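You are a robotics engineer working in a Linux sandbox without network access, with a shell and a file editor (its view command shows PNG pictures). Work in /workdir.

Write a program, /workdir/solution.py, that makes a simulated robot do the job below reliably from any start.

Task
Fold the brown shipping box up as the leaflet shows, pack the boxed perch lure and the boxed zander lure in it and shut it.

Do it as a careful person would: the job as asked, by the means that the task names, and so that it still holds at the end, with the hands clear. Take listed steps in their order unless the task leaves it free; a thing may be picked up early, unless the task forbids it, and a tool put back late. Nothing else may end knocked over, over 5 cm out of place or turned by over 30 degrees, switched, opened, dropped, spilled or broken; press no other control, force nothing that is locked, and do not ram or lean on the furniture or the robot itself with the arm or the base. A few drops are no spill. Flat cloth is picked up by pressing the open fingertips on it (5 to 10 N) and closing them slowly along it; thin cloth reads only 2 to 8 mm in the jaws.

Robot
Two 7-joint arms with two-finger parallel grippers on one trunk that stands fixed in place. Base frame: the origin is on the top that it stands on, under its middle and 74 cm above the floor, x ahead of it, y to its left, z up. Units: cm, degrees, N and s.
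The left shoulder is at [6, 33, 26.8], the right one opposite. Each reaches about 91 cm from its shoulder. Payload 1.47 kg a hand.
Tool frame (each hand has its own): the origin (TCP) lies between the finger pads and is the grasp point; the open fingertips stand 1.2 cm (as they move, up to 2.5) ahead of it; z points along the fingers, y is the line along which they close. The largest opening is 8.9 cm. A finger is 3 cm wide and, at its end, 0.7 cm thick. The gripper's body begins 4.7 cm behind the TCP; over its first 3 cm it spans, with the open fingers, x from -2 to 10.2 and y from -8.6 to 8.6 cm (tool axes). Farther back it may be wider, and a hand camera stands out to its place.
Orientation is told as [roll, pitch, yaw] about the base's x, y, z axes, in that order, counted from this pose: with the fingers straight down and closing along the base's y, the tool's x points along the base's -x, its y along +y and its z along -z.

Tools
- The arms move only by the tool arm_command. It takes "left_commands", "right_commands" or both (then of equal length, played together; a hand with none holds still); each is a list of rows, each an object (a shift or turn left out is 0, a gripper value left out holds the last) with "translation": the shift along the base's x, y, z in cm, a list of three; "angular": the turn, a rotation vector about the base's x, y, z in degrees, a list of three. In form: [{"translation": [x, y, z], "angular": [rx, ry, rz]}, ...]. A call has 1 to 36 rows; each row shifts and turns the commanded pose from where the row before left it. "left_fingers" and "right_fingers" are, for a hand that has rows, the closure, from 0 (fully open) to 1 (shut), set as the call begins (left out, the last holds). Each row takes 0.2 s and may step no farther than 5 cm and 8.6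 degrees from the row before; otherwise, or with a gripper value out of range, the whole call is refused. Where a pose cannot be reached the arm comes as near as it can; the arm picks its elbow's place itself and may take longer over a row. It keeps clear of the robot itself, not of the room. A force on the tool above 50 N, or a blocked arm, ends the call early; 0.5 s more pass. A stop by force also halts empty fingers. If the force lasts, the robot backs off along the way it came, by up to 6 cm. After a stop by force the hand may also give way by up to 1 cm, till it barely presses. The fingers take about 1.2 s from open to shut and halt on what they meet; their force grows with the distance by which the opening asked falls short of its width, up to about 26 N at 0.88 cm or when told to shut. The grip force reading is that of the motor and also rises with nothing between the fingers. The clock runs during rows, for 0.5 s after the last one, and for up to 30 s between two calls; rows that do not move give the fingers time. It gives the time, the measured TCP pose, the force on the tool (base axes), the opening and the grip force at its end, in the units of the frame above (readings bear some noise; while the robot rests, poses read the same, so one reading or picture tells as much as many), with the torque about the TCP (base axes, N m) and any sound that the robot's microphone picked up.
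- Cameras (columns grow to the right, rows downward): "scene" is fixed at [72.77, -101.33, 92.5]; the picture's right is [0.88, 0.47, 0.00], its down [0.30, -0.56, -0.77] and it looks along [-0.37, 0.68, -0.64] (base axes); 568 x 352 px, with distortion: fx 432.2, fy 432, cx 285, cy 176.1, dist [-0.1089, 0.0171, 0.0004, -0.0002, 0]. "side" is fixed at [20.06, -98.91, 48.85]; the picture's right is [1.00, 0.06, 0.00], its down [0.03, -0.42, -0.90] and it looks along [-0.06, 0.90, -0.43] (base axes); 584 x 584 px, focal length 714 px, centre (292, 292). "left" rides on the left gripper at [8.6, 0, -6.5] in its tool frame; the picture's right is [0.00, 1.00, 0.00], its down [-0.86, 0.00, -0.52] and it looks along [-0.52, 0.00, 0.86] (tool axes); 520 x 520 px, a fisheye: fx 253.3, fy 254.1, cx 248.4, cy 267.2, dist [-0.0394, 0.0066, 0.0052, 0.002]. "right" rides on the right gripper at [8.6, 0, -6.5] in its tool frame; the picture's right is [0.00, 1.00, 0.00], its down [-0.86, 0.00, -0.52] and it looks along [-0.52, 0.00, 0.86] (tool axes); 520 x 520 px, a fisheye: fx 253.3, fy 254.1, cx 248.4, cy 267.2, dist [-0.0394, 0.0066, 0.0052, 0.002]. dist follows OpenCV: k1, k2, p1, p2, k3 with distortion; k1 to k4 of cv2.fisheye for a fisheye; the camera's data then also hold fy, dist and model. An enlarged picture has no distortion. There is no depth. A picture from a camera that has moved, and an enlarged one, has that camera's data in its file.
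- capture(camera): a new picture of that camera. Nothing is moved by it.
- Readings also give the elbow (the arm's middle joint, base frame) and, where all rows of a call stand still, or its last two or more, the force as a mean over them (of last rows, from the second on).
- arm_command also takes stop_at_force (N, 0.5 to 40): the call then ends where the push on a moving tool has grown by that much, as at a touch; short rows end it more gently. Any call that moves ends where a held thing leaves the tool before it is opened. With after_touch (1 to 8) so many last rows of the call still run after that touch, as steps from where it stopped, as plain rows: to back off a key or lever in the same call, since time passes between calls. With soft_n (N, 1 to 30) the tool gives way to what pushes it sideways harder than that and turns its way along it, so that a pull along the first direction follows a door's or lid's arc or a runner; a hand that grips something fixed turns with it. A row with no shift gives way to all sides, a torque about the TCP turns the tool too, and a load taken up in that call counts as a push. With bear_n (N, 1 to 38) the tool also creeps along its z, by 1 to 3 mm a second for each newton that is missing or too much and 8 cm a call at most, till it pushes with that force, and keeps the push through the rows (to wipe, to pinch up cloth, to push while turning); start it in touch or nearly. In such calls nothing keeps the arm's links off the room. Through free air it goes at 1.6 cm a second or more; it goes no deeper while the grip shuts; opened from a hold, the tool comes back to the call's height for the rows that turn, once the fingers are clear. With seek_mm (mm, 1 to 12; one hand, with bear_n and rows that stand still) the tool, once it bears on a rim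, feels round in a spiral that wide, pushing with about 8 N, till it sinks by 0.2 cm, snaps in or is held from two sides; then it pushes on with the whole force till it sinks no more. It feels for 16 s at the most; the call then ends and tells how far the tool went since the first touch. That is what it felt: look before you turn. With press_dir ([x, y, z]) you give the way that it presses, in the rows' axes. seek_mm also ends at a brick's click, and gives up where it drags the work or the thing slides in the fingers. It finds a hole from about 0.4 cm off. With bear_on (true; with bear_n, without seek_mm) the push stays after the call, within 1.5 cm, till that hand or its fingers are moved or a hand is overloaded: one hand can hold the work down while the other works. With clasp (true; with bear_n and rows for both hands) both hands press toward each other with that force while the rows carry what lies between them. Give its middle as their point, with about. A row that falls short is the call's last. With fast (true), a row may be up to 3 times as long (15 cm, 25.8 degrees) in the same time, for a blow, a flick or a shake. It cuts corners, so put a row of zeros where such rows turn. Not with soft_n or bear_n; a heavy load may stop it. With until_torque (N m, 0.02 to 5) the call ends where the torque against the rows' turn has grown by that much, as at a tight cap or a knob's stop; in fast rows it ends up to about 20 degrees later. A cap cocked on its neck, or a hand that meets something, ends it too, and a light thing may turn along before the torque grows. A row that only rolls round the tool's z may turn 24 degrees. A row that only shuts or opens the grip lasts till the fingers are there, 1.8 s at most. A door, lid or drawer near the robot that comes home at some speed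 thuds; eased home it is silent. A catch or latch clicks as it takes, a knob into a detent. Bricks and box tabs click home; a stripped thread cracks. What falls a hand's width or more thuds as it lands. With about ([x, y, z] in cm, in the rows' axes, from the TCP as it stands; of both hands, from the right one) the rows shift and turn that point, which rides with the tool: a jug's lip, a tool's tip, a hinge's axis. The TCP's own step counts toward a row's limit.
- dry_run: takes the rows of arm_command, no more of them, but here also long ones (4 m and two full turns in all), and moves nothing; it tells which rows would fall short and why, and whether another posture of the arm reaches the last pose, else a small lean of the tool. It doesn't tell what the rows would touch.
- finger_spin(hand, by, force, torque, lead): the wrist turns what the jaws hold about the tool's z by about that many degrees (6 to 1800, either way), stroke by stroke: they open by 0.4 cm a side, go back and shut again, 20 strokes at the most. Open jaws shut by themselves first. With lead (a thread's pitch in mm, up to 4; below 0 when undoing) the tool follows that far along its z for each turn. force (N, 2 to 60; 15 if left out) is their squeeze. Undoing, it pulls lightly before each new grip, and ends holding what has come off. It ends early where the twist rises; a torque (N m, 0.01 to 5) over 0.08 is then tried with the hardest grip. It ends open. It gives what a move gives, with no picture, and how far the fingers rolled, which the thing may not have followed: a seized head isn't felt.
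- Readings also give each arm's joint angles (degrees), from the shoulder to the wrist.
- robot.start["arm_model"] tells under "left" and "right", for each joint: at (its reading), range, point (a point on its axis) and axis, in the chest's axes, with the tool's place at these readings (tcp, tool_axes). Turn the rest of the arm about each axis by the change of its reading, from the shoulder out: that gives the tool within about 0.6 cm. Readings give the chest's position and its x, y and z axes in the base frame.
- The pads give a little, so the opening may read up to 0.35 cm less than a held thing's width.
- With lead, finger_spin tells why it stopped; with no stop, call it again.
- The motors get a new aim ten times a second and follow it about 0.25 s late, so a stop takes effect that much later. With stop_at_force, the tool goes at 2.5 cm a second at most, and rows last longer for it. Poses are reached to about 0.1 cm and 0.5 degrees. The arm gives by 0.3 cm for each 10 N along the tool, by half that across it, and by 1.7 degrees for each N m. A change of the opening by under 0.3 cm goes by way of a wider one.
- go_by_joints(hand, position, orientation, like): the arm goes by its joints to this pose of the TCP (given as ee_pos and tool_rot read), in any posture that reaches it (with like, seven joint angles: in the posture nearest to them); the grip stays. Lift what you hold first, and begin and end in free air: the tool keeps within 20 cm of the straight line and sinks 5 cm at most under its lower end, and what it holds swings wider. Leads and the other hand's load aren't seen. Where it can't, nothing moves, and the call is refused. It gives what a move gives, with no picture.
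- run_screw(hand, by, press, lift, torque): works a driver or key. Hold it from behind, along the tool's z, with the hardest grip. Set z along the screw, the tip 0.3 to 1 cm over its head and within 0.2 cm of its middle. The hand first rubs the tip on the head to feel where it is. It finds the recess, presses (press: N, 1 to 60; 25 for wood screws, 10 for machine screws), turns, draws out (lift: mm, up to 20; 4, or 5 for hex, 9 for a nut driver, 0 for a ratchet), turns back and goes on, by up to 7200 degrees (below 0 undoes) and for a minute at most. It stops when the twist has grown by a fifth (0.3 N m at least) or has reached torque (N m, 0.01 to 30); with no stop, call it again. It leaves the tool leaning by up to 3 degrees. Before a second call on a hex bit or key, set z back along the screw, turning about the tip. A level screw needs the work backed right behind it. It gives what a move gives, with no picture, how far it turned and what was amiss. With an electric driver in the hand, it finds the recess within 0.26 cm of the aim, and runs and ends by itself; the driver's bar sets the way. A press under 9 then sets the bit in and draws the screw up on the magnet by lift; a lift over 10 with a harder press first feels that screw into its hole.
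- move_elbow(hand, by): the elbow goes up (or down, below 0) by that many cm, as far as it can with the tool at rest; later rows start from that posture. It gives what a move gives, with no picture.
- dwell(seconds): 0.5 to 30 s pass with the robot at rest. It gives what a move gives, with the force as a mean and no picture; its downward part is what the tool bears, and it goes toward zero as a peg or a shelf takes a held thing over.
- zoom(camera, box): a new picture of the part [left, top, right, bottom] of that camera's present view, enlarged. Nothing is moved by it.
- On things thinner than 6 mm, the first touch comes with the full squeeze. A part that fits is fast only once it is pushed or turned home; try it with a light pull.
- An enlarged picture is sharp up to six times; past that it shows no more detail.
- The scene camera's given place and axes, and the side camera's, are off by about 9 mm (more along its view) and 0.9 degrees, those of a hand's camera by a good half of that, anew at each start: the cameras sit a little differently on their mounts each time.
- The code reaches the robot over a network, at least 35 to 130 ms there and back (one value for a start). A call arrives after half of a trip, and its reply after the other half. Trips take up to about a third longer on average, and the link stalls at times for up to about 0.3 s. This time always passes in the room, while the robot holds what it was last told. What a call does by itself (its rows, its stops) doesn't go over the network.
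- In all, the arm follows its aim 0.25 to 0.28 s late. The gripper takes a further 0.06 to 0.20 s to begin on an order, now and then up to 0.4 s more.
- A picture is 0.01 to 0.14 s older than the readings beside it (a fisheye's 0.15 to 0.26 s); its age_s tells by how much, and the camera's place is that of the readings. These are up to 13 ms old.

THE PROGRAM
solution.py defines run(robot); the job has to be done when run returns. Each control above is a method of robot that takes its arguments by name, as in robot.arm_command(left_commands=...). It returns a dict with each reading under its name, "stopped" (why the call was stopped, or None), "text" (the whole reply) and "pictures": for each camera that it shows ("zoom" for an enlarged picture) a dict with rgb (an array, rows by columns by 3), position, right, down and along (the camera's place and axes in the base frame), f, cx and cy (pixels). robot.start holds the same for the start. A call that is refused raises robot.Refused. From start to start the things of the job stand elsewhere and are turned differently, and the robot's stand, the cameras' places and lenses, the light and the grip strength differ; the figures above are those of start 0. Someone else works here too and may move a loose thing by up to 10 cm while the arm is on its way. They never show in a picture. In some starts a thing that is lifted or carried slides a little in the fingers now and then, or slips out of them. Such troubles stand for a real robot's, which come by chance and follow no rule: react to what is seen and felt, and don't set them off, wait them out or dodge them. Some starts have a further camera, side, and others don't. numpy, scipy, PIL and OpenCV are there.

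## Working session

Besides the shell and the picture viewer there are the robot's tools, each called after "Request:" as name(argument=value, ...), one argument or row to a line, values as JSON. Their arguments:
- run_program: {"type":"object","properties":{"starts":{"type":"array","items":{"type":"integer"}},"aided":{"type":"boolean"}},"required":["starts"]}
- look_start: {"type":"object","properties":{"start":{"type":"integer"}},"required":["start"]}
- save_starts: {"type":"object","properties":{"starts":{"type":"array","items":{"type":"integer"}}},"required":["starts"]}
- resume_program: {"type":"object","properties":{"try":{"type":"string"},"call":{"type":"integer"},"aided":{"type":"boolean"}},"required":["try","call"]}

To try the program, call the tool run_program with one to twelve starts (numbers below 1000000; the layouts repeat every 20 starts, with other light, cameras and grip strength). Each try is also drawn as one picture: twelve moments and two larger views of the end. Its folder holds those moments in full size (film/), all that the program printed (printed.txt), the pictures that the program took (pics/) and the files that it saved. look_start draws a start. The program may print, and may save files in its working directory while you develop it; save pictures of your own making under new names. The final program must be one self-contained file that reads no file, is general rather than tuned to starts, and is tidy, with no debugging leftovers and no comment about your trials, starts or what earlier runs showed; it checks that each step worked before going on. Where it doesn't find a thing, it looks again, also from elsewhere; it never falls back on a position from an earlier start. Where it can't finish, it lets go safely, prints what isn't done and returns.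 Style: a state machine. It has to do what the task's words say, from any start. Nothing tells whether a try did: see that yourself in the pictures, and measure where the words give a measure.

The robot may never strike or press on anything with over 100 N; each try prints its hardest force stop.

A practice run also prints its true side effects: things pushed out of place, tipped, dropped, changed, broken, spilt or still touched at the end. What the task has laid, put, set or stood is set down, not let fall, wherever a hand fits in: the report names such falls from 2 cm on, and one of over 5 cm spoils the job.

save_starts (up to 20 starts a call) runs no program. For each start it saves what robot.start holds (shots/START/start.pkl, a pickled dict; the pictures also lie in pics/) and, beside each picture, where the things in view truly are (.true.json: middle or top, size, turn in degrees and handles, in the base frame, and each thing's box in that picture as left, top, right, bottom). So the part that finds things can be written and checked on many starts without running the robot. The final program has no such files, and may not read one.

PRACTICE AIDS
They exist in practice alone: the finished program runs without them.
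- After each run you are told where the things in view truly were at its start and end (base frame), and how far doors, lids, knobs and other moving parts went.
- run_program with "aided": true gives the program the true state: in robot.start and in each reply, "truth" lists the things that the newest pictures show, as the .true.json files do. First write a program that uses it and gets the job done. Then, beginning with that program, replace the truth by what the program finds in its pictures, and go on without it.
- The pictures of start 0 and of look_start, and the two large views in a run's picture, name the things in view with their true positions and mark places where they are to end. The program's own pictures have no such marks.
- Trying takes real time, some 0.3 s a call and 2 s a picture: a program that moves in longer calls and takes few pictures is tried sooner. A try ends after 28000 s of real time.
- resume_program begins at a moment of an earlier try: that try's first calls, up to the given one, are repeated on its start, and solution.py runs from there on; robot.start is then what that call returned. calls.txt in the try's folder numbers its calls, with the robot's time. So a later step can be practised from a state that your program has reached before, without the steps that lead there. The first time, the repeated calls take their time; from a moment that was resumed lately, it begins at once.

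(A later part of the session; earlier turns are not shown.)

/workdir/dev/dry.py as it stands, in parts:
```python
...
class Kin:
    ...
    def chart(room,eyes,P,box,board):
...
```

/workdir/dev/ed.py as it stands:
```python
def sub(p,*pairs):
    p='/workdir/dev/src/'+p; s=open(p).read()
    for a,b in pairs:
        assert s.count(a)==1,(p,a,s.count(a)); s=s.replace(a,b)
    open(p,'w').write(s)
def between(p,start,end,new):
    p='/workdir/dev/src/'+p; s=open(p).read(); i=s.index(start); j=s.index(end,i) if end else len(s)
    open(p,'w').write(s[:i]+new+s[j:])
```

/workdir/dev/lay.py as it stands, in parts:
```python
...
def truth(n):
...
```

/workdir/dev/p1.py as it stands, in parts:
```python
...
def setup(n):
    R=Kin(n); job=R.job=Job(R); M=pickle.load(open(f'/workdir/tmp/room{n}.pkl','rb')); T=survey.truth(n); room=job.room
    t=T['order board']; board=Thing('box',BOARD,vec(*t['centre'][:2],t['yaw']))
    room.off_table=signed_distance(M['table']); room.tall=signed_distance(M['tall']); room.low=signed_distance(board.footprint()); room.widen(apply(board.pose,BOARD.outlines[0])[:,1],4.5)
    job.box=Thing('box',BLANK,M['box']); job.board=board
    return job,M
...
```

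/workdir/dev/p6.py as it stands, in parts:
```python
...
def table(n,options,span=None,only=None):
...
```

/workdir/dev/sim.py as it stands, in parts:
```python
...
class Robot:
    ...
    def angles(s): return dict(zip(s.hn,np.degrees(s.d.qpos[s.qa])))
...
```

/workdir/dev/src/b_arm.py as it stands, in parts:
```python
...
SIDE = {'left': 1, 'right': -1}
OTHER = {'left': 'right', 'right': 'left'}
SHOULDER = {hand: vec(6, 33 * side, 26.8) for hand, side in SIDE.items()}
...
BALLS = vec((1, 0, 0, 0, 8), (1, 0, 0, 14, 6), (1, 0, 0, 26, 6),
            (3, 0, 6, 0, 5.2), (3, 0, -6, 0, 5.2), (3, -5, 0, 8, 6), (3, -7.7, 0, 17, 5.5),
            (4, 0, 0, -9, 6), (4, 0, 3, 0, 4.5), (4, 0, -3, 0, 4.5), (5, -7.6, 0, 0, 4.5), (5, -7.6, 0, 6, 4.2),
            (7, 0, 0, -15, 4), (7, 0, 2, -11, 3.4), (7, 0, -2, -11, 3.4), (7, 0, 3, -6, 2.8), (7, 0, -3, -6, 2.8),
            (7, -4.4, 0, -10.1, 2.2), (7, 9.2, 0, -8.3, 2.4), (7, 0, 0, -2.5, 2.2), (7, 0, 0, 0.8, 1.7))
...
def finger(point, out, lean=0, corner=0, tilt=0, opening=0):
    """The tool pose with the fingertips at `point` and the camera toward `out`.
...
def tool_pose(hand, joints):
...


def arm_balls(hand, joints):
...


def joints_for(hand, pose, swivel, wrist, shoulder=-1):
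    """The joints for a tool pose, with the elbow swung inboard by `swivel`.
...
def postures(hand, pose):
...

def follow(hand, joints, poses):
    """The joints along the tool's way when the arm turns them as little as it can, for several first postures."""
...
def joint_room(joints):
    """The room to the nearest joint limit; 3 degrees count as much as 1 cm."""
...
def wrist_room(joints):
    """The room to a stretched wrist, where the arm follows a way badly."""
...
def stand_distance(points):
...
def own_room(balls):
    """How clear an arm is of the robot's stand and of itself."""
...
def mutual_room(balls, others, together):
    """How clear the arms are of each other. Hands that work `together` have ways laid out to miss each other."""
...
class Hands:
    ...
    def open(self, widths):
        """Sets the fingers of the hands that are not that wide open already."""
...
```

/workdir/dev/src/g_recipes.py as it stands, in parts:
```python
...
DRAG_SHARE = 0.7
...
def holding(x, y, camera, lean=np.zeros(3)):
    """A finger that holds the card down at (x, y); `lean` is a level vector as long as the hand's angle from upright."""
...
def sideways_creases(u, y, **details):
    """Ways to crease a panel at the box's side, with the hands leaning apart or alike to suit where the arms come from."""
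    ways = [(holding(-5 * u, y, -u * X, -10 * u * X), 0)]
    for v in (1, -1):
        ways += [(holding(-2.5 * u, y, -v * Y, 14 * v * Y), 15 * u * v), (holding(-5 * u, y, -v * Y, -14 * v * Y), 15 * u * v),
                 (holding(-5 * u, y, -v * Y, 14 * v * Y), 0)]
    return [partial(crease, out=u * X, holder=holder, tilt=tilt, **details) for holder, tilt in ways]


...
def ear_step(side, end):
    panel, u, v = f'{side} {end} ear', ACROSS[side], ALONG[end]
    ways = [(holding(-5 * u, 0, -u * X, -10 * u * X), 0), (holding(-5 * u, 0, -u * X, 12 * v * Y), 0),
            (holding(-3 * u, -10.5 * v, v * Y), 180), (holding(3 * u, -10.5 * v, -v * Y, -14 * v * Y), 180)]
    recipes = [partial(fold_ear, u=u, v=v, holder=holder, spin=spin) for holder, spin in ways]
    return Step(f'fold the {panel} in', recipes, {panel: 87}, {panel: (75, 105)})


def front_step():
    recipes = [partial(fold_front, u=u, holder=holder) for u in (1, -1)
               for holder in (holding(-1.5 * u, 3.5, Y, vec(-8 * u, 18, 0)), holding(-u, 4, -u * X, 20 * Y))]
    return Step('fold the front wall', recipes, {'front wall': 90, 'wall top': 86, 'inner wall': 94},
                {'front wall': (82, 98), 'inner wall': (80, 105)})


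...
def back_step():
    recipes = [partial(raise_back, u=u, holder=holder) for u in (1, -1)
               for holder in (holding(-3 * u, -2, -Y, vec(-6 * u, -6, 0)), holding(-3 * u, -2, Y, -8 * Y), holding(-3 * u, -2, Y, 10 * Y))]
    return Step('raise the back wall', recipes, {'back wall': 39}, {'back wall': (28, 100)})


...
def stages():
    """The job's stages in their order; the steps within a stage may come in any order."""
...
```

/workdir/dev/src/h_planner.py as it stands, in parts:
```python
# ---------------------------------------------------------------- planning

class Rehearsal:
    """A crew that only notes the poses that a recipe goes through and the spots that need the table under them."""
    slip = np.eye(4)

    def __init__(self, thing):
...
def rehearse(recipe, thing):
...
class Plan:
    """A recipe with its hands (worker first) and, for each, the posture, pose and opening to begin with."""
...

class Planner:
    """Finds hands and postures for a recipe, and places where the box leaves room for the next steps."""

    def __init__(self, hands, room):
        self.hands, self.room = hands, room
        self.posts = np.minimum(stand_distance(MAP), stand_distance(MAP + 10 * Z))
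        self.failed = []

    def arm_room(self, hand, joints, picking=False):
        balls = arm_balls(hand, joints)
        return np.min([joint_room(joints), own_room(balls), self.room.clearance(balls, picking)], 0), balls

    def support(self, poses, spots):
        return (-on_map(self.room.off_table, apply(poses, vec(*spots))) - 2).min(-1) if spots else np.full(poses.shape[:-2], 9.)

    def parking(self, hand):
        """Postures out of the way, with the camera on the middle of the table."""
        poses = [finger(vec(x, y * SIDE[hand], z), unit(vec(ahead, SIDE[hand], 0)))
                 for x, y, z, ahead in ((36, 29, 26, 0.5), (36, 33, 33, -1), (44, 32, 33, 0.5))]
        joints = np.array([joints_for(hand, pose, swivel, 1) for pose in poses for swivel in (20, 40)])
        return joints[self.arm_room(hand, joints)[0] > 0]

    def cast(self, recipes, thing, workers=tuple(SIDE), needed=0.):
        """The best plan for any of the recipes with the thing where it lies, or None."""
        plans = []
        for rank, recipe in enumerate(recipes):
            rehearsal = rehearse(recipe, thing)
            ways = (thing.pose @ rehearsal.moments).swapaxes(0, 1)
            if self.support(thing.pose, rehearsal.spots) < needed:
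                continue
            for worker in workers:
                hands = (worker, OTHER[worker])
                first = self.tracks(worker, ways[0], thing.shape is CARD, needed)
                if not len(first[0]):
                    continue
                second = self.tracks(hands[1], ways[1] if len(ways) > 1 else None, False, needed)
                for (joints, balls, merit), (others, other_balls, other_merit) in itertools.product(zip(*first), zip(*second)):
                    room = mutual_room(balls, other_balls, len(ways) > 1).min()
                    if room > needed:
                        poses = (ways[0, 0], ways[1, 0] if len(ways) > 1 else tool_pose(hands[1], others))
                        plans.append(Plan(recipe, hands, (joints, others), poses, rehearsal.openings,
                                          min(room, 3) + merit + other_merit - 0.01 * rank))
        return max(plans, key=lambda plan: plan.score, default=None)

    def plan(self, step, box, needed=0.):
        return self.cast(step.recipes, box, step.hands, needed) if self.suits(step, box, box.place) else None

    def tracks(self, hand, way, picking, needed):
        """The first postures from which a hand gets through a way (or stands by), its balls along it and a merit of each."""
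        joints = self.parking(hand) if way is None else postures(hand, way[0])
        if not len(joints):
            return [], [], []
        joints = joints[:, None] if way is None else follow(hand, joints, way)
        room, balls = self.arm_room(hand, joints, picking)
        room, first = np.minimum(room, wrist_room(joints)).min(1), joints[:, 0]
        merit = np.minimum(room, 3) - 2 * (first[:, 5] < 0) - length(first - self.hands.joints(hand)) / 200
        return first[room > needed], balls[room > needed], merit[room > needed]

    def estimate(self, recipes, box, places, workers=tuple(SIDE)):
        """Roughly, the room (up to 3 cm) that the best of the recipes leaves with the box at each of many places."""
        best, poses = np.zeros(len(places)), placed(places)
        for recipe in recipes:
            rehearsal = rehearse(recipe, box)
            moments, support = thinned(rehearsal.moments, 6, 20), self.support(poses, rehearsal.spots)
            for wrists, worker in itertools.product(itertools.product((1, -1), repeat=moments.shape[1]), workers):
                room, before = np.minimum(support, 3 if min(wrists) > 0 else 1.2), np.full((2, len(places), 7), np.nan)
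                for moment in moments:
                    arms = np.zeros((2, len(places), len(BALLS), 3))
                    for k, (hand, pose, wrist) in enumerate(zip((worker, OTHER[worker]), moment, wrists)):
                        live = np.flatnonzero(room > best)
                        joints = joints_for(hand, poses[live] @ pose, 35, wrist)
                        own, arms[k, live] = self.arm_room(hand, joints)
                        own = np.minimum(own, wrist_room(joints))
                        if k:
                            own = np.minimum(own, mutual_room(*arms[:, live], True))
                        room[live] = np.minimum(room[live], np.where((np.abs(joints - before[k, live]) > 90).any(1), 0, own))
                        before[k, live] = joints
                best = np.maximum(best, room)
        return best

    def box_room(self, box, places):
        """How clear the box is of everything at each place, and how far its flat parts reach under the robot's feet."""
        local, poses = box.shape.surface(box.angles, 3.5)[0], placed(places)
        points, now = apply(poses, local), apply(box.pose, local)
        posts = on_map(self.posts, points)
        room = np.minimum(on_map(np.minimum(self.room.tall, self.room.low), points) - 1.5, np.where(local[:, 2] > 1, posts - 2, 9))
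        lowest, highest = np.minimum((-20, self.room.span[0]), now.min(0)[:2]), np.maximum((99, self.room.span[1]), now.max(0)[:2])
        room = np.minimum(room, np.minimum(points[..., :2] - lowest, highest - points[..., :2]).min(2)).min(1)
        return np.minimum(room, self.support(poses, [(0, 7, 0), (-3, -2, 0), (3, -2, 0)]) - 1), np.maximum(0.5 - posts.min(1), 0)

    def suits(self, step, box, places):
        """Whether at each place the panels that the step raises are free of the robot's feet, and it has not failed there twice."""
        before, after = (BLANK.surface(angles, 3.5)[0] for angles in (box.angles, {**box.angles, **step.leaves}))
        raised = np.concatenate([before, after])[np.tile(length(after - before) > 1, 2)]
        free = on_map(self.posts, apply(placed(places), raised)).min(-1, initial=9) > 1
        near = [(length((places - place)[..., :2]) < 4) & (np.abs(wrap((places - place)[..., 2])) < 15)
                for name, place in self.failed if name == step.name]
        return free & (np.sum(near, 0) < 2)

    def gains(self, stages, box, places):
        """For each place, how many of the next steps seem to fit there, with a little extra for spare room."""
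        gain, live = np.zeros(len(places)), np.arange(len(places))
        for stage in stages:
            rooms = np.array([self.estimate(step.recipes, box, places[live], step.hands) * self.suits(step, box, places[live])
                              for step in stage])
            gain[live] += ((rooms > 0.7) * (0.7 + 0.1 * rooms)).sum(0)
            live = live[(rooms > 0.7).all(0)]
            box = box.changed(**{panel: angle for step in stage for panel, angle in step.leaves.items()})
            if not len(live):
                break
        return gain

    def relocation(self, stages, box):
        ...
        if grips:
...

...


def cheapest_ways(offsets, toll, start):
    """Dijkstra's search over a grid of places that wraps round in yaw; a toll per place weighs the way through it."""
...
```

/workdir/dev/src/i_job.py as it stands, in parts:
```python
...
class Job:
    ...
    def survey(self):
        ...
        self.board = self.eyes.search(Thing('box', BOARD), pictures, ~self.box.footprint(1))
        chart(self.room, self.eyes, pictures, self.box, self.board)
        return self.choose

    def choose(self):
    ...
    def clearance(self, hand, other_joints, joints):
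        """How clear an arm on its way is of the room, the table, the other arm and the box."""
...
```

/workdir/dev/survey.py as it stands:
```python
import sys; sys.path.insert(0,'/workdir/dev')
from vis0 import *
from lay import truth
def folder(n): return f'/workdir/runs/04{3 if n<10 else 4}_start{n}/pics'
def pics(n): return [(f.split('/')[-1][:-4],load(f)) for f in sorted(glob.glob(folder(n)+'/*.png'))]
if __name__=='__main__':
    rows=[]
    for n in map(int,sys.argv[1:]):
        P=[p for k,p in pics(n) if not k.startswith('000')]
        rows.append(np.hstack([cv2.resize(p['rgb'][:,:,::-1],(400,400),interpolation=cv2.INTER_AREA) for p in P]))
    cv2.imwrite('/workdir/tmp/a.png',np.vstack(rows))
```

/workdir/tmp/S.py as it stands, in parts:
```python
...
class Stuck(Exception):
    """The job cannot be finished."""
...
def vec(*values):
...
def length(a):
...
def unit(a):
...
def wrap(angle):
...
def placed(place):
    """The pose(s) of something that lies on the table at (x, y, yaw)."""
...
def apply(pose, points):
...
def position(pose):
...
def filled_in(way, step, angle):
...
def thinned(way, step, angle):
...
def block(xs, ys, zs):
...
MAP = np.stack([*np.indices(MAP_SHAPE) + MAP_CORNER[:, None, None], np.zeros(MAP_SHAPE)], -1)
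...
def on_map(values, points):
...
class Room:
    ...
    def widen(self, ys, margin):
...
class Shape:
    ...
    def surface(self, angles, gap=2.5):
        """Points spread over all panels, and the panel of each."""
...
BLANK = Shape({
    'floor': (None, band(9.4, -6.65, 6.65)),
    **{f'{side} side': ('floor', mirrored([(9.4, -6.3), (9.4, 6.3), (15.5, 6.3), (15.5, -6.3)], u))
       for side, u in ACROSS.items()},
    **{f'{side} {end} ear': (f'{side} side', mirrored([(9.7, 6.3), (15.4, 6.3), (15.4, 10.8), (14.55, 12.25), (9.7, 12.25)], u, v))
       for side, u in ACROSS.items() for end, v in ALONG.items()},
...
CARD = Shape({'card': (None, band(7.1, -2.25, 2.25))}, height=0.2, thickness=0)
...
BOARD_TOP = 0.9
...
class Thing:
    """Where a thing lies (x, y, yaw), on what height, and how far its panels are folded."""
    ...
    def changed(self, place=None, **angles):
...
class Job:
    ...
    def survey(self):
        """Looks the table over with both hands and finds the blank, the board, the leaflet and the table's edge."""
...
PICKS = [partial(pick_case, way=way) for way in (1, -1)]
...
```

```bash
cd /workdir/dev; python3 - <<'E'
from ed import *
sub('g_recipes.py',('(holding(-5 * u, y, -v * Y, -14 * v * Y), 15 * u * v)','(holding(-4.2 * u, y, -v * Y, -14 * v * Y), 15 * u * v)'),
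('(holding(-5 * u, y, -v * Y, 14 * v * Y), 0)','(holding(-4.2 * u, y, -v * Y, 14 * v * Y), 0)'),
('(holding(-5 * u, 0, -u * X, 12 * v * Y), 0)','(holding(-5.3 * u, -1.3 * v, -u * X, vec(-2 * u, 12 * v, 0)), 0)'),
('holding(-1.5 * u, 3.5, Y, vec(-8 * u, 18, 0))','holding(-1.5 * u, 3.2, Y, vec(-8 * u, 12, 0))'),
('holding(-3 * u, -2, Y, 10 * Y)','holding(-3.5 * u, -2, Y, vec(-2 * u, 10, 0))'))
between('h_planner.py','class Planner:','def cheapest_ways','''class Planner:
    """Finds hands and postures for a recipe, and places where the box leaves room for the next steps."""
    STYLES = vec((0, 1), (18, 1), (36, 1), (12, -1), (36, -1))

    def __init__(self, hands, room):
        self.hands, self.room = hands, room
        self.posts = np.minimum(stand_distance(MAP), stand_distance(MAP + 10 * Z))
        self.failed = []
        self.places, self.known = None, {}

    def lay_grid(self, yaw):
        """The places that the box may be brought to; what is found out about them is kept."""
        self.places, self.known = block(range(3, 46, 3), range(-27, 28, 3), yaw + np.arange(0, 360, 10)), {}

    def arm_room(self, hand, joints, picking=False):
        balls = arm_balls(hand, joints)
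        return np.min([joint_room(joints), own_room(balls), self.room.clearance(balls, picking)], 0), balls

    def support(self, poses, spots):
        return (-on_map(self.room.off_table, apply(poses, vec(*spots))) - 2).min(-1) if spots else np.full(poses.shape[:-2], 9.)

    def parking(self, hand):
        """Postures out of the way, with the camera on the middle of the table."""
        poses = np.array([finger(vec(x, y * SIDE[hand], z), unit(vec(ahead, SIDE[hand], 0)))
                          for x, y, z, ahead in ((36, 29, 26, 0.5), (36, 33, 33, -1), (44, 32, 33, 0.5), (30, 33, 52, 0.5))])
        joints = np.concatenate([joints_for(hand, poses, swivel, 1) for swivel in (15, 40)])
        return joints[self.arm_room(hand, joints)[0] > 0]

    def cast(self, recipes, thing, workers=tuple(SIDE), needed=0.):
        """The best plan for the recipes with the thing where it lies, or None; earlier recipes are preferred."""
        best = None
        for rank, recipe in enumerate(recipes):
            rehearsal = rehearse(recipe, thing)
            ways = (thing.pose @ rehearsal.moments).swapaxes(0, 1)
            if best and best.score > 5 or self.support(thing.pose, rehearsal.spots) < needed:
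                continue
            for worker in workers:
                hands = (worker, OTHER[worker])
                second = self.tracks(hands[1], ways[1] if len(ways) > 1 else None, False, needed)
                first = self.tracks(worker, ways[0], thing.shape is CARD, needed) if second else []
                for (joints, balls, merit), (others, other_balls, other_merit) in itertools.product(first, second):
                    room = mutual_room(balls, other_balls, len(ways) > 1).min()
                    score = min(room, 3) + merit + other_merit - 0.1 * rank
                    if room > needed and (best is None or score > best.score):
                        poses = (ways[0, 0], ways[1, 0] if len(ways) > 1 else tool_pose(hands[1], others))
                        best = Plan(recipe, hands, (joints, others), poses, rehearsal.openings, score)
        return best

    def plan(self, step, box, needed=0.):
        return self.cast(step.recipes, box, step.hands, needed) if self.suits(step, box, box.place) else None

    def tracks(self, hand, way, picking, needed):
        """The first postures from which a hand gets through a way (or stands by), each with its balls along it and a merit."""
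        joints = self.parking(hand) if way is None else postures(hand, way[0])
        joints = joints[self.arm_room(hand, joints)[0] > needed]
        if not len(joints):
            return []
        joints = joints[:, None] if way is None else follow(hand, joints, way)
        room, balls = self.arm_room(hand, joints, picking)
        room, first = np.minimum(room, wrist_room(joints)).min(1), joints[:, 0]
        merit = np.minimum(room, 3) - 2 * (first[:, 5] < 0) - length(first - self.hands.joints(hand)) / 200
        return list(zip(first[room > needed], balls[room > needed], merit[room > needed]))

    def sweep(self, hand, way, poses):
        """Roughly, for each style of posture and each pose of the box: the room that an arm has on a way, and its balls."""
        style, pose = np.indices((len(self.STYLES), len(poses))).reshape(2, -1)
        room, live = np.where(self.STYLES[style, 1] > 0, 3, 1.2), np.arange(len(pose))
        balls, before = np.zeros((len(pose), len(way), len(BALLS), 3), np.float32), np.full((len(pose), 7), np.nan)
        for n, tool in enumerate(way):
            if n and np.allclose(tool, way[n - 1]):
                balls[live, n] = balls[live, n - 1]
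                continue
            joints = joints_for(hand, poses[pose[live]] @ tool, *self.STYLES[style[live]].T)
            steady = ~(np.abs(joints - before[live]) > 90).any(1)
            before[live], room[live] = joints, np.min([room[live], joint_room(joints) * steady, wrist_room(joints)], 0)
            live = live[room[live] > ENOUGH]
            own, balls[live, n] = self.arm_room(hand, before[live])
            room[live] = np.minimum(room[live], own)
            live = live[room[live] > ENOUGH]
        return room.reshape(len(self.STYLES), -1), balls.reshape(len(self.STYLES), len(poses), *balls.shape[1:])

    def estimate(self, name, recipes, box, numbers, workers=tuple(SIDE)):
        """Roughly, the room (up to 3 cm) that the best of the recipes leaves with the box at these places of the grid."""
        known = self.known.setdefault((name, *workers), np.full(len(self.places), np.nan))
        new = numbers[np.isnan(known[numbers])]
        best, poses = np.full(len(new), ENOUGH), placed(self.places[new])
        for recipe, worker in itertools.product(recipes if len(new) else [], workers):
            rehearsal = rehearse(recipe, box)
            ways = thinned(rehearsal.moments, 7, 25).swapaxes(0, 1)
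            room, live, balls = self.support(poses, rehearsal.spots)[None], np.arange(len(new)), None
            for hand, way in list(zip((worker, OTHER[worker]), ways))[::-1]:
                hopeful = (room.max(0) > best[live]) & (best[live] < 2)
                room, live, others = room[:, hopeful], live[hopeful], None if balls is None else balls[:, hopeful]
                if not len(live):
                    break
                own, balls = self.sweep(hand, way, poses[live])
                room = np.minimum(room[:, None], own)
                if others is not None:
                    a, b, n = np.nonzero(room > best[live])
                    room[a, b, n] = np.minimum(room[a, b, n], mutual_room(others[a, n], balls[b, n], True).min(-1))
                room = room.max(0)
            best[live] = np.maximum(best[live], room.max(0))
        known[new] = best * (best > ENOUGH)
        return known[numbers]

    def box_room(self, box, places):
        """How clear the box is of everything at each place, and how far its flat parts reach under the robot's feet."""
        local, poses = box.shape.surface(box.angles, 3.5)[0], placed(places)
        points, now = apply(poses, local), apply(box.pose, local)
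        posts = on_map(self.posts, points)
        room = np.minimum(on_map(np.minimum(self.room.tall, self.room.low), points) - 1.5, np.where(local[:, 2] > 1, posts - 2, 9))
        lowest, highest = np.minimum((-20, self.room.span[0]), now.min(0)[:2]), np.maximum((99, self.room.span[1]), now.max(0)[:2])
        room = np.minimum(room, np.minimum(points[..., :2] - lowest, highest - points[..., :2]).min(2)).min(1)
        return np.minimum(room, self.support(poses, [(0, 7, 0), (-3, -2, 0), (3, -2, 0)]) - 1), np.maximum(0.5 - posts.min(1), 0)

    def suits(self, step, box, places):
        """Whether at each place the panels that the step raises are free of the robot's feet, and it has not failed there twice."""
        before, after = (BLANK.surface(angles, 3.5)[0] for angles in (box.angles, {**box.angles, **step.leaves}))
        raised = np.concatenate([before, after])[np.tile(length(after - before) > 1, 2)]
        free = on_map(self.posts, apply(placed(places), raised)).min(-1, initial=9) > 1
        near = [(length((places - place)[..., :2]) < 4) & (np.abs(wrap((places - place)[..., 2])) < 15)
                for name, place in self.failed if name == step.name]
        return free & (np.sum(near, 0) < 2)

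    def gains(self, stages, box, numbers):
        """For these places of the grid, how many of the next steps seem to fit there, with a little extra for spare room."""
        gain, live = np.zeros(len(numbers)), np.arange(len(numbers))
        for stage in stages:
            rooms = np.zeros((len(stage), len(live)))
            for room, step in zip(rooms, stage):
                suited = self.suits(step, box, self.places[numbers[live]])
                room[suited] = self.estimate(step.name, step.recipes, box, numbers[live[suited]], step.hands)
            gain[live] += ((rooms > 0) * (0.7 + 0.1 * rooms)).sum(0)
            live = live[(rooms > 0).all(0)]
            box = box.changed(**{panel: angle for step in stage for panel, angle in step.leaves.items()})
            if not len(live):
                break
        return gain

    def relocation(self, stages, box):
        """A plan that takes the box toward a better place for the next steps, and the place where it leaves it."""
        grips = {panel: [finger(vec(x, y, 3.1), way * along) for way in (1, -1)] for panel, x, y, along in
                 (('inner wall', 0, -6.3, X), ('right side', 9.4, 0, Y), ('left side', -9.4, 0, Y)) if 75 < box.angles.get(panel, 0) < 105}
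        if not grips and np.abs(wrap(self.places[:, 2] - box.place[2])).min() > 2:
            self.lay_grid(box.place[2])
        places = self.places
        start = np.argmin(length(wrap(places - box.place)))
        room, under = self.box_room(box, places)
        passable = room > min(room[start], 0) - 0.3
        if grips:
            passable[passable] = np.max([self.estimate(panel, [partial(stand_by, pose=grip) for grip in poses], box, np.flatnonzero(passable))
                                         for panel, poses in grips.items()], 0) > 0
        else:
            passable &= places[:, 2] == places[start, 2]
        toll = 1 + np.maximum(3 - room, 0) ** 2 / 2 + under
        passable[start] = True
        costs, _ = cheapest_ways(places, np.where(passable, toll, np.inf), start)
        goals = np.flatnonzero(np.isfinite(costs) & (room > 0) & (length(wrap(places - box.place)) > 1))
        gains = self.gains(stages, box, goals)
        for goal in goals[np.argsort(0.006 * costs[goals] + 0.3 * under[goals] - gains - 100 * (gains > 0))][:min(40, (gains > 0).sum())]:
            if not any(self.plan(step, box.changed(places[goal]), 0.5) for step in stages[0]):
                continue
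            for _ in range(4):
                costs, before = cheapest_ways(places, np.where(passable, toll, np.inf), start)
                if not np.isfinite(costs[goal]):
                    break
                way = [goal]
                while way[0] != start and before[way[0]] != start:
                    way.insert(0, before[way[0]])
                for count in sorted({math.ceil(min(len(way), 99 if grips else 4) * share) for share in (1, 0.8, 0.6, 0.45, 0.3, 0.15)})[::-1]:
                    plan = self.cast(self.shoves(box, places[way[:count]], grips), box)
                    if plan:
                        return plan, places[way[count - 1]]
                passable[way[0]] = way[0] == start
        raise Stuck('there is no place for the box where the arms can do the next step')

    @staticmethod
    def shoves(box, places, grips):
        """The recipes that take the box through these places."""
        way = np.linalg.inv(box.pose) @ placed(places)
        if grips:
            return [partial(slide_box, grip=grip, way=way) for poses in grips.values() for grip in poses]
        offset = position(way[-1])
        return [partial(drag_blank, press=finger(vec(x, y, 0.3) - offset * (1 / DRAG_SHARE - 1) / 2, out), offset=offset)
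                for x, y in ((0, 0), (0, 10), (0, -10), (9, 0), (-9, 0), (0, 19)) for out in (X, Y, -X, -Y)]


''')
sub('h_planner.py',('planning\n\nclass Rehearsal','planning\n\nENOUGH = 0.7\n\n\nclass Rehearsal'),
('def cheapest_ways(offsets,','def cheapest_ways(places,'))
s=open('src/h_planner.py').read(); i=s.index('def cheapest_ways'); open('src/h_planner.py','w').write(s[:i]+s[i:].replace('offsets','places'))
sub('i_job.py',('''        chart(self.room, self.eyes, pictures, self.box, self.board)
''','''        chart(self.room, self.eyes, pictures, self.box, self.board)
        self.planner.lay_grid(self.box.place[2])
'''))
s=open('dry.py').read().replace("[:,1],4.5)","[:,1],4.5); room.widen(-65*np.sign(board.place[1]),0)"); open('dry.py','w').write(s)
s=open('p1.py').read().replace("[:,1],4.5)","[:,1],4.5); room.widen(-65*np.sign(board.place[1]),0); job.planner.lay_grid(M['box'][2])"); open('p1.py','w').write(s)
E
python3 p4.py | awk '{print}' | grep -E "right side   |right back ear in|front wall|back wall  "; (timeout 500 python3 dry.py 10 18 0 > ../tmp/d1.txt 2>&1 &) ; timeout 500 python3 dry.py 5 2 3 > ../tmp/d2.txt 2>&1; sleep 5; cat ../tmp/d1.txt ../tmp/d2.txt
```

```text
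raise the right side         0 hands 4.7@12/21 | W box 14.7@12 left side [-5.6 -1.3 -8.3] | H box 1.9@18 left side [1.6 0.7 0.5]
raise the right side         1 hands 2.0@12/21 | W box 14.4@12 left side [-5.6  1.3 -8.3] | H box 2.0@3 left side [-0.8  5.1 -3.6]
raise the right side         2 hands 2.4@12/21 | W box 14.4@12 left side [-5.6  1.3 -8.3] | H box 0.8@3 left side [ 0.8  5.1 -3.6]
raise the right side         3 hands 2.4@12/21 | W box 14.7@12 left side [-5.6 -1.3 -8.3] | H box 0.8@3 left side [-0.8  5.1 -3.6]
raise the right side         4 hands 2.0@12/21 | W box 14.4@12 left side [-5.6 -1.3 -8.3] | H box 2.0@4 left side [-0.8 -5.1 -3.6]
raise the right side         5 hands 2.4@12/21 | W box 14.4@12 left side [-5.6 -1.3 -8.3] | H box 0.8@3 left side [ 0.8 -5.1 -3.6]
raise the right side         6 hands 2.4@12/21 | W box 14.7@12 left side [-5.6 -1.3 -8.3] | H box 0.8@3 left side [-0.8 -5.1 -3.6]
fold the right back ear in   0 hands 3.8@13/30 | W box -0.0@23 right side [-1.   0.7  0.5] | H box 1.5@3 left front ear [ 0.8 -5.1 -3.6]
fold the right back ear in   1 hands 1.9@13/30 | W box -0.0@23 right side [-1.   0.7  0.5] | H box 1.2@3 left back ear [ 0.8  5.1 -4. ]
fold the right back ear in   2 hands 1.5@23/30 | W box -0.0@23 right side [ 1.  -0.7  0.5] | H box 2.2@3 left front ear [ 1.6 -0.7  1.9]
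fold the right back ear in   3 hands 4.7@23/30 | W box -0.0@23 right side [ 1.  -0.7  0.5] | H box 2.5@3 right front ear [-1.6 -0.7  2.4]
fold the front wall          0 hands 1.2@23/32 | W box 1.6@23 right front ear [ 0.8 -4.  -3. ] | H box 0.9@4 left back ear [ 0.8 -5.1 -3.6]
fold the front wall          1 hands 1.1@23/32 | W box 1.6@23 right front ear [ 0.8 -4.  -3. ] | H box 1.2@2 left back ear [1.6 0.7 1.5]
fold the front wall          2 hands 1.2@23/32 | W box 1.6@23 left front ear [ 0.8  4.  -3. ] | H box 0.9@4 right back ear [ 0.8  5.1 -3.6]
fold the front wall          3 hands 1.1@23/32 | W box 1.6@23 left front ear [ 0.8  4.  -3. ] | H box 1.2@2 right back ear [ 1.6 -0.7  1.5]
raise the back wall          0 hands 2.7@16/26 | W box 1.0@5 right wing [0.5 1.3 2.5] | H box 0.9@3 left side [ 0.8  5.1 -3.6]
raise the back wall          1 hands 2.0@16/26 | W box 1.0@5 right wing [0.5 1.3 2.5] | H box 1.4@2 inner wall [-1.6 -0.7  1. ]
raise the back wall          2 hands 1.8@16/26 | W box 1.0@5 right wing [0.5 1.3 2.5] | H box 1.0@3 left side [ 0.8 -5.1 -3.6]
raise the back wall          3 hands 2.9@16/26 | W box 1.0@5 left wing [ 0.5 -1.3  2.5] | H box 0.9@3 right side [ 0.8 -5.1 -3.6]
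raise the back wall          4 hands 2.0@16/26 | W box 1.0@5 left wing [ 0.5 -1.3  2.5] | H box 1.4@2 inner wall [-1.6  0.7  1. ]
raise the back wall          5 hands 1.8@16/26 | W box 1.0@5 left wing [ 0.5 -1.3  2.5] | H box 1.0@3 right side [ 0.8  5.1 -3.6]
Still running in the background as job /tmp/bash_jobs.1000/81fd07ca7cbf (pid 6630).
```

```bash
sleep 30; cat /workdir/tmp/d1.txt /workdir/tmp/d2.txt; ps aux | grep -c dry.py
```

```text
10 cpu 118s robot 824s calls 290 pics 95 DRAG:l!(21,12,92) rs:l! ls:r! lfei:r! rfei:l! SLIDE:l(21,3,-128) lbei:l rbei:r! SLIDE:r(24,3,-178) fw:l! lw:r f:r!! SLIDE:r(24,6,-8) rw:l bw:l pick:l! pl:l pick:l! zl:l! l:l <<The box is folded, packed and shut.>> 
     {'own': (-0.4, '-', False)}
18 cpu 131s robot 858s calls 309 pics 99 ls:r! SLIDE:r(24,9,-27) rs:r! rbei:l! rfei:r!! SLIDE:r(24,9,-177) lfei:l! lbei:r!! SLIDE:l(24,3,-177) fw:l! lw:r f:r!! SLIDE:r(24,3,-7) rw:l bw:l pick:l! pl:l pick:l! zl:l SLIDE:l(24,9,-7) l:l <<The box is folded, packed and shut.>> 
     {'own': (-0.7, 'fold the right front ear in', True)}
5 cpu 167s robot 1030s calls 400 pics 135 rs:l! SLIDE:l(39,24,-84) ls:l lbei:l SLIDE:r(21,18,-24) rbei:l! rfei:r!! SLIDE:l!(33,24,166) lfei:l! fw:l f:r rw:r! SLIDE:r(39,21,126) lw:r! SLIDE:l(27,9,-4) bw:l pick:r! pl:r pick:r! zl:r <<Setback: no free way was found for the arms.>> pick:r! zl:r <<Setback: no free way was found for the arms.>> pick:r! zl:r <<Setback: no free way was found for the arms.>> pick:r! zl:r <<Setback: no free way was found for the arms.>> pick:r! zl:r <<Setback: no free way was found for the arms.>> pick:r! zl:r <<Setback: no free way was found for the arms.>> pick:r! zl:r <<Setback: no free way was found for the arms.>> pick:r! zl:r <<Setback: no free way was found for the arms.>> <<Cannot go on: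 too many tries to find the zander lure.>> <<Not done: pack the zander lure; shut the lid.>> 
     {}
2 cpu 149s robot 654s calls 222 pics 73 ls:r SLIDE:l(39,-9,-167) rs:r! lbei:r lfei:l SLIDE:l(39,-18,13) rfei:r rbei:l fw:r rw:l f:l lw:r! SLIDE:r(36,-9,3) bw:l <<Cannot go on: no hand reaches the perch lure.>> <<Not done: pack the perch lure; pack the zander lure; shut the lid.>> 
     {'mutual': (-0.6, 'raise the back wall', True)}
5
```

```bash
cd /workdir/dev; ps aux | grep dry.py | head; sleep 20; cat ../tmp/d1.txt ../tmp/d2.txt | grep -E "^(0|3) " ; cat > p14.py <<'E'
from p1 import *
for n in range(20):
    job,M=setup(n); T=survey.truth(n); P=job.planner; out=''
    for name in('perch','zander'):
        t=T[f'boxed {name} lure']; lure=Thing(name,CARD,vec(*t['centre'][:2],t['yaw']),BOARD_TOP)
        out+=f' | {name} {lure.place} r={min(length((lure.place-s)[:2]) for s in SHOULDER.values()):.0f}'
        for h in SIDE:
            p=P.cast(PICKS,lure,[h]); out+=f' {h[0]}:'+(f'{p.score:.1f}{"!"*int(p.joints[0][5]<0)}' if p else '-'+str([len(P.tracks(h,(lure.pose@rehearse(r,lure).moments)[:,0],True,0)) for r in PICKS]))
    print(n,job.room.span,out,flush=True)
E
python3 p14.py
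```

```text
agent     6685  0.0  0.0   4320  2608 ?        S    04:06   0:00 grep dry.py
0 cpu 120s robot 816s calls 285 pics 91 ls:l! SLIDE:l(30,-12,-120) rs:r! rbei:r! lbei:l lfei:l!! SLIDE:l(33,-18,30) rfei:r! fw:r rw:l f:l! lw:l! SLIDE:l(30,0,-180) bw:r pick:l! pl:l pick:r zl:r l:r <<The box is folded, packed and shut.>> 
3 cpu 124s robot 896s calls 312 pics 109 ls:r SLIDE:l(30,-12,-120) rs:r! rbei:r! lbei:l! lfei:l!! SLIDE:l(33,-18,30) rfei:r! fw:r rw:l f:l! lw:l! SLIDE:l(30,-15,0) bw:l <<Setback: a pose was out of reach.>> <<Not done yet: raise the back wall.>> bw:l <<Setback: a pose was out of reach.>> <<Not done yet: raise the back wall.>> SLIDE:l(30,-3,-180) bw:r pick:l! pl:l pick:l! zl:l l:r <<The box is folded, packed and shut.>> 
0 [-65.   47.2]  | perch [24.7 21.2  1. ] r=22 l:4.6! r:6.9 | zander [24.5 29.8  1. ] r=19 l:4.4! r:5.9
1 [-65.  45.]  | perch [ 29.8  30.1 174. ] r=24 l:4.5! r:6.8 | zander [ 28.9  21.6 174. ] r=26 l:4.7 r:7.1
2 [-65.   45.5]  | perch [ 18.7  31.3 -89. ] r=13 l:-[0, 0] r:-[1, 1] | zander [ 27.3  31.4 -89. ] r=21 l:4.6! r:6.1
3 [-65.   48.7]  | perch [ 27.2  36.1 164. ] r=21 l:2.3! r:-[0, 0] | zander [ 24.8  27.9 164. ] r=19 l:4.8! r:7.0
4 [-65.   45.6]  | perch [ 20.7  21.9 -90. ] r=18 l:4.2! r:5.0 | zander [ 29.3  22.  -90. ] r=26 l:4.6 r:6.3
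5 [-67.1  65. ]  | perch [ 10.5 -51.1 -87. ] r=19 l:-[0, 0] r:4.6! | zander [ 19.1 -50.7 -87. ] r=22 l:-[0, 0] r:4.9!
6 [-65.   45.9]  | perch [36.9 29.  91. ] r=31 l:7.0 r:7.0 | zander [28.3 28.9 91. ] r=23 l:4.7! r:6.4
7 [-65.   48.1]  | perch [ 19.2  26.2 -93. ] r=15 l:2.6! r:4.7 | zander [ 27.8  25.8 -93. ] r=23 l:4.8! r:6.3
8 [-65.   58.2]  | perch [24.4 31.3  8. ] r=18 l:4.6! r:5.1 | zander [23.2 39.8  8. ] r=18 l:4.5! r:-[0, 0]
9 [-65.  45.]  | perch [30.4 17.  18. ] r=29 l:5.9 r:6.6 | zander [27.8 25.2 18. ] r=23 l:4.4! r:6.2
10 [-65.   69.7]  | perch [17.6 53.5 84. ] r=24 l:4.6! r:-[0, 0] | zander [ 9.  54.3 84. ] r=22 l:4.7! r:-[0, 0]
11 [-65.  53.]  | perch [ 22.9  25.6 -13. ] r=18 l:4.6! r:7.5 | zander [ 24.9  33.9 -13. ] r=19 l:4.9! r:3.6
12 [-65.   47.6]  | perch [ 36.8  33.8 154. ] r=31 l:5.9 r:-[0, 0] | zander [ 33.   26.1 154. ] r=28 l:5.3 r:7.4
13 [-68.6  65. ]  | perch [ 16.  -50.7 101. ] r=20 l:-[0, 0] r:4.6! | zander [  7.5 -52.4 101. ] r=19 l:-[0, 0] r:4.5!
14 [-65.   67.2]  | perch [ -0.3  49.3 -89. ] r=17 l:3.5! r:-[0, 0] | zander [  8.3  49.5 -89. ] r=17 l:3.1! r:-[0, 0]
15 [-65.   66.6]  | perch [ 35.6  51.5 107. ] r=35 l:7.5 r:-[0, 0] | zander [ 27.4  48.9 107. ] r=27 l:5.2 r:-[0, 0]
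16 [-81.6  65. ]  | perch [  8.6 -69.3 -14. ] r=36 l:-[0, 0] r:7.1 | zander [ 10.6 -61.  -14. ] r=28 l:-[0, 0] r:5.4
17 [-65.   62.9]  | perch [36.3 44.1 76. ] r=32 l:7.3 r:-[0, 0] | zander [27.9 46.1 76. ] r=26 l:4.8! r:-[0, 0]
18 [-65.   77.4]  | perch [11.  49.7 27. ] r=17 l:3.8! r:-[0, 0] | zander [ 7.1 57.4 27. ] r=24 l:4.7! r:-[0, 0]
19 [-65.   65.2]  | perch [  5.4  50.8 -95. ] r=18 l:3.7! r:-[0, 0] | zander [ 13.9  50.  -95. ] r=19 l:3.8! r:-[0, 0]
```

```bash
cd /workdir/dev; grep SHORT ../tmp/d1.txt ../tmp/d2.txt; cat > p15.py <<'E'
from p1 import *
job,M=setup(3); P=job.planner
box=job.box.changed(vec(30,-15,0),**{k:v for s in stages()[:4] for st in s for k,v in st.leaves.items()})
p=P.plan(stages()[4][0],box); print(p.hands,p.joints,p.score)
R=rehearse(p.recipe,box); W=box.pose@R.moments
print(follow(p.hands[0],p.joints[0][None],W[:,0])[0])
print(follow(p.hands[0],p.joints[0][None],filled_in(W,.5,1.5)[:,0])[0][::6])
E
python3 p15.py
```

```text
../tmp/d2.txt:   SHORT left [ 52.4  60.6  23.6  46.  -36.3 116.7 -22.1] [ 60.6  74.6  17.6  20.1 -38.2 127.4 -30.1] [ 0.  -0.9 -0.2] [3.1 0.  0. ] 21 22
../tmp/d2.txt:   SHORT left [ 52.4  60.6  23.6  46.  -36.3 116.7 -22.1] [ 60.6  74.6  17.6  20.1 -38.2 127.4 -30.1] [ 0.  -0.9 -0.2] [3.1 0.  0. ] 21 22
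('left', 'right') (array([-22.4, -14.2,  52.9, 143.8,  44.2,  43. , -92. ]), array([-12.3, -53.2,  58.7, 154.9,  36.4,  68.8, -75.3])) 0.578464219408529
[[-22.4 -14.2  52.9 143.8  44.2  43.  -92. ]
 [-22.4 -14.2  52.9 143.8  44.2  43.  -92. ]
 [-22.4 -14.2  52.9 143.8  44.2  43.  -92. ]
 [-22.4 -14.2  52.9 143.8  44.2  43.  -92. ]
 [-24.2  -5.   58.4 144.9  40.7  32.7 -89.2]
 [-23.8   7.3  60.  145.8  28.5  21.2 -80.5]
 [-16.   17.5  51.9 145.6  13.6  12.5 -69.8]
 [ -5.5  12.1  43.7 142.1   7.2  20.9 -59.6]
 [  1.9  10.6  38.7 137.2  -1.8  29.7 -48.7]
 [  7.   11.6  36.6 130.9  -9.6  39.3 -39.6]
 [ 11.8  14.6  35.8 123.5 -15.8  49.5 -32.3]
 [ 16.8  19.1  35.1 115.  -20.9  60.1 -26.6]
 [ 22.4  24.9  34.3 105.4 -25.   71.  -22.2]
 [ 28.6  31.7  33.   94.6 -28.4  82.  -19.3]
 [ 35.4  39.4  31.2  82.3 -31.3  93.  -17.9]
 [ 42.9  48.5  28.7  67.4 -34.  104.2 -18.2]
 [ 51.9  60.8  24.9  45.9 -37.3 117.  -21.9]
 [ 39.4  45.6  31.1  72.8 -33.9 100.7 -17.4]
 [ 29.8  35.6  34.6  89.4 -30.9  87.3 -17.7]
 [ 20.8  27.2  37.6 103.1 -27.4  73.9 -20.4]
 [ 22.   26.5  38.4  97.7 -25.9  79.8 -21.4]
 [ 23.8  26.6  38.9  91.1 -25.2  86.1 -22.1]
 [ 26.3  27.8  39.1  83.1 -25.1  92.9 -22.6]
 [ 26.3  27.8  39.1  83.1 -25.1  92.9 -22.6]
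 [ 26.3  27.8  39.1  83.1 -25.1  92.9 -22.6]
 [ 26.3  27.8  39.1  83.1 -25.1  92.9 -22.6]]
[[-22.4 -14.2  52.9 143.8  44.2  43.  -92. ]
 [-22.4 -14.2  52.9 143.8  44.2  43.  -92. ]
 [-22.4 -14.2  52.9 143.8  44.2  43.  -92. ]
 [-22.4 -14.2  52.9 143.8  44.2  43.  -92. ]
 [-22.4 -14.2  52.9 143.8  44.2  43.  -92. ]
 [-23.4  -7.6  56.8 144.6  42.1  35.4 -90.2]
 [-23.8   0.9  59.3 145.3  36.   26.9 -85.9]
 [-20.2   9.7  56.5 145.8  26.   18.9 -78.8]
 [-12.8  16.5  49.4 145.3  18.2  12.9 -73.2]
 [ -1.7  11.3  40.5 141.2   6.6  22.6 -58.2]
 [  5.   10.6  36.7 134.8  -4.8  33.5 -45. ]
 [ 10.7  13.1  35.2 126.6 -13.2  45.3 -35.2]
 [ 16.6  18.   34.3 116.8 -19.6  57.9 -27.8]
 [ 23.4  24.7  33.1 105.4 -24.5  70.8 -22.6]
 [ 30.9  32.8  31.3  92.3 -28.3  83.8 -19.3]
 [ 39.3  42.5  28.7  76.8 -31.5  97.  -18.2]
 [ 48.7  54.8  25.1  56.1 -34.8 111.  -20.2]
 [ 44.5  49.3  26.9  65.7 -33.5 105.  -18.8]
 [ 35.1  37.9  30.3  84.4 -30.3  90.9 -18.3]
 [ 26.8  28.9  32.8  98.9 -26.8  77.5 -20.5]
 [ 24.6  25.6  33.9 100.7 -24.7  76.1 -22.3]
 [ 25.6  25.3  34.4  96.3 -23.8  80.7 -22.9]
 [ 26.9  25.5  34.7  91.2 -23.3  85.4 -23.4]
 [ 28.5  26.3  34.9  85.4 -23.3  90.5 -23.7]
 [ 29.2  26.7  35.   83.2 -23.3  92.2 -23.8]
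 [ 29.2  26.7  35.   83.2 -23.3  92.2 -23.8]
 [ 29.2  26.7  35.   83.2 -23.3  92.2 -23.8]
 [ 29.2  26.7  35.   83.2 -23.3  92.2 -23.8]]
```

```bash
cd /workdir/dev; grep -n "truth" lib.py survey.py | head -20; grep -n "def state" -A14 lib.py; cat k1.py | head -30; ls ../runs | tail -5; ls ../runs/045_start15; python3 -c "
import survey
T=survey.truth(15)
for k,v in T.items(): print(k,v)" | cut -c1-330
```

```text
lib.py:52:        s.r=robot; s.last=robot.start; s.cmd={}; s.truth={}; s.n=0
lib.py:62:        t=r.get('truth')
lib.py:65:            for x in t: s.truth[x['name'].replace('brown shipping box ','')]=x
lib.py:115:        b=s.truth.get('brown shipping box')
lib.py:117:        print('   ',tag,'box',b['centre'],b['yaw'],b['tilt'],' '.join(f"{ab(n)}={t['now']:.0f}" for n,t in sorted(s.truth.items()) if abs(t.get('now',0))>0.6))
lib.py:119:        b=s.truth['brown shipping box']; return A(b['centre'][0],b['centre'][1],0),rot(Z,b['yaw'])
survey.py:3:from lay import truth
114:    def state(s,tag=''):
115-        b=s.truth.get('brown shipping box')
116-        ab=lambda n:''.join(w[0] for w in n.split()) if n not in('lid',) else n
117-        print('   ',tag,'box',b['centre'],b['yaw'],b['tilt'],' '.join(f"{ab(n)}={t['now']:.0f}" for n,t in sorted(s.truth.items()) if abs(t.get('now',0))>0.6))
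118-    def box(s):
119-        b=s.truth['brown shipping box']; return A(b['centre'][0],b['centre'][1],0),rot(Z,b['yaw'])
120-
121-    def fix(s,h,p,R=None,**kw):
122-        """go and correct the error that is left"""
123-        r=s.to(h,p,R,**kw); e=A(*p)-s.pose(h)[0]
124-        return r
125-def tip_ahead(o):
126-    a=math.acos((o/2-0.9)/5.5)-math.atan2(4.2039,3.5465)
127-    return 3.5465*math.sin(a)+4.2039*math.cos(a)-2.99
128-def cs(a): return math.cos(math.radians(a)),math.sin(math.radians(a))
def run(robot):
    np.set_printoptions(precision=1,suppress=True,linewidth=160)
    hands=Hands(robot); h='left'
    hands.jump('right',joints_for('right',finger(vec(40,-36,30),X),30,1))
    HIGHEST_JOINTS[3]=185
    d=vec(*cos_sin(-35),0); t=np.cross(Z,d); first=True
    for sw,wr in((20,1),(45,1),(35,-1)):
      for cam in(-d,t,d):
        p0=finger(SHOULDER[h]*(1,1,0)+38*d+20*Z,cam); q=joints_for(h,p0,sw,wr)
        if joint_room(q)<0: cam=-cam if cam is t else turn(Z,40*np.sign(q[6]))[:3,:3]@cam; p0=finger(SHOULDER[h]*(1,1,0)+38*d+20*Z,cam); q=joints_for(h,p0,sw,wr)
        if joint_room(q)<0: print('skip',sw,wr,q); continue
        try: travel(hands,h,[q],p0)
        except Setback as e: print(e); continue
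        for lean in(-40,-20,0,20):
          for z in(0.3,10):
            way=[hands.aim[h]]+[shift(SHOULDER[h]*(1,1,0)+r*d+z*Z)@turn(t,lean)@finger(0*Z,cam) for r in np.linspace(38-min(lean,0)*.3,10,20)]
            way=np.concatenate([filled_in(way[:2],4,8),way[2:]]); r=length(position(backed(way,-2.42))[:,:2]-SHOULDER[h][:2])
            rows=[{'translation':o.tolist(),'angular':s.tolist()} for o,s in zip(*motion(way[:-1],way[1:]))]
            rep=robot.dry_run(left_commands=rows); txt=[l for l in rep['text'].split('\n') if not l.startswith(('left_','right_','chest','clock'))]
            Q=follow(h,hands.joints(h)[None],way)[0]; B=arm_balls(h,Q)
            import re
            m=re.search(r'rows? (\d+)',' '.join(txt)); i=int(m.group(1)) if m else len(way)-1
            i=min(i,len(way)-1)
            print(sw,wr,round(cam@d),lean,z,'row',i,f'r {r[i]:.0f}',Q[i],'own',own_room(B[i-1:i+1]),'|',' '.join(txt)[:400 if first else 130]); first=False
044_start16
044_start17
044_start18
044_start19
045_start15
calls.txt
film
film.png
pics
printed.txt
solution.py
brown shipping box {'name': 'brown shipping box', 'centre': [33.1, 11.2, 0.2], 'size': [18.8, 13.3, 0.3], 'yaw': 95.0, 'tilt': 0, 'foot_top_z': [0.0, 0.3], 'box': [-29, 79, 97, 219]}
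boxed perch lure {'name': 'boxed perch lure', 'centre': [35.6, 51.5, 1.9], 'size': [14.5, 4.8, 2.0], 'yaw': 107.0, 'tilt': 0, 'foot_top_z': [0.9, 2.9], 'box': [221, 92, 370, 182]}
brown shipping box inside {'name': 'brown shipping box inside', 'top': [33.0, 11.2, 0.3], 'size': [16.1, 9.6], 'yaw': 95.0}
boxed zander lure {'name': 'boxed zander lure', 'centre': [27.4, 48.9, 1.9], 'size': [14.5, 4.8, 2.0], 'yaw': 107.0, 'tilt': 0, 'foot_top_z': [0.9, 2.9], 'box': [189, 26, 355, 111]}
brown shipping box left front ear {'name': 'brown shipping box left front ear', 'centre': [43.4, -0.4, 0.2], 'handles': [[45.6, 0.9, 0.2]], 'moves': 'turns', 'axis': [0.09, -1.0, 0.0], 'pivot': [40.5, -0.8, 0.2], 'now': -0.0, 'shut_open': [90.0, 0.0], 'box': [-11, 205, 18, 243]}
order board {'name': 'order board', 'centre': [28.2, 49.1, 0.6], 'size': [19.0, 27.0, 1.2], 'yaw': 107.0, 'tilt': 0, 'foot_top_z': [0.0, 1.2], 'box': [102, -7, 384, 211]}
brown shipping box wall top {'name': 'brown shipping box wall top', 'centre': [46.2, 12.3, 0.2], 'moves': 'turns', 'axis': [0.09, -1.0, 0.0], 'pivot': [45.8, 12.3, 0.2], 'now': -0.0, 'shut_open': [90.0, 0.0], 'box': [17, 222, 81, 242]}
brown shipping box front wall {'name': 'brown shipping box front wall', 'centre': [42.8, 12.0, 0.2], 'moves': 'turns', 'axis': [0.09, -1.0, 0.0], 'pivot': [39.8, 11.7, 0.2], 'now': -0.0, 'shut_open': [90.0, 0.0], 'box': [2, 179, 86, 241]}
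brown shipping box inner wall {'name': 'brown shipping box inner wall', 'centre': [49.5, 12.6, 0.2], 'handles': [[51.7, 12.8, 0.2]], 'moves': 'turns', 'axis': [0.09, -1.0, 0.0], 'pivot': [46.5, 12.3, 0.2], 'now': -0.0, 'shut_open': [90.0, 0.0], 'box': [17, 224, 92, 271]}
brown shipping box left side {'name': 'brown shipping box left side', 'centre': [34.2, -1.2, 0.2], 'moves': 'turns', 'axis': [-1.0, -0.09, 0.0], 'pivot': [33.9, 1.8, 0.2], 'now': -0.0, 'shut_open': [90.0, 0.0], 'box': [-30, 124, 24, 221]}
brown shipping box right front ear {'name': 'brown shipping box right front ear', 'centre': [41.3, 24.4, 0.2], 'handles': [[43.6, 24.1, 0.2]], 'moves': 'turns', 'axis': [0.09, -1.0, 0.0], 'pivot': [38.4, 24.2, 0.2], 'now': -0.0, 'shut_open': [90.0, 0.0], 'box': [64, 168, 110, 221]}
boxed roach lure {'name': 'boxed roach lure', 'centre': [19.2, 46.3, 1.9], 'size': [14.5, 4.8, 2.0], 'yaw': 107.0, 'tilt': 0, 'foot_top_z': [0.9, 2.9], 'box': [158, -9, 333, 45]}
brown shipping box right side {'name': 'brown shipping box right side', 'centre': [32.1, 23.6, 0.2], 'moves': 'turns', 'axis': [1.0, 0.09, 0.0], 'pivot': [32.3, 20.5, 0.2], 'now': -0.0, 'shut_open': [90.0, 0.0], 'box': [28, 68, 127, 191]}
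brown shipping box left back ear {'name': 'brown shipping box left back ear', 'centre': [25.0, -2.0, 0.2], 'handles': [[22.6, -1.0, 0.2]], 'moves': 'turns', 'axis': [-0.09, 1.0, 0.0], 'pivot': [27.9, -1.8, 0.2], 'now': 0.0, 'shut_open': [90.0, 0.0]}
brown shipping box back wall {'name': 'brown shipping box back wall', 'centre': [23.4, 10.3, 0.2], 'moves': 'turns', 'axis': [-0.09, 1.0, 0.0], 'pivot': [26.5, 10.6, 0.2], 'now': -0.0, 'shut_open': [90.0, 0.0], 'box': [-14, 46, 77, 142]}
brown shipping box right back ear {'name': 'brown shipping box right back ear', 'centre': [22.8, 22.8, 0.2], 'handles': [[20.6, 22.2, 0.2]], 'moves': 'turns', 'axis': [-0.09, 1.0, 0.0], 'pivot': [25.8, 23.1, 0.2], 'now': 0.0, 'shut_open': [90.0, 0.0], 'box': [30, 36, 106, 109]}
```

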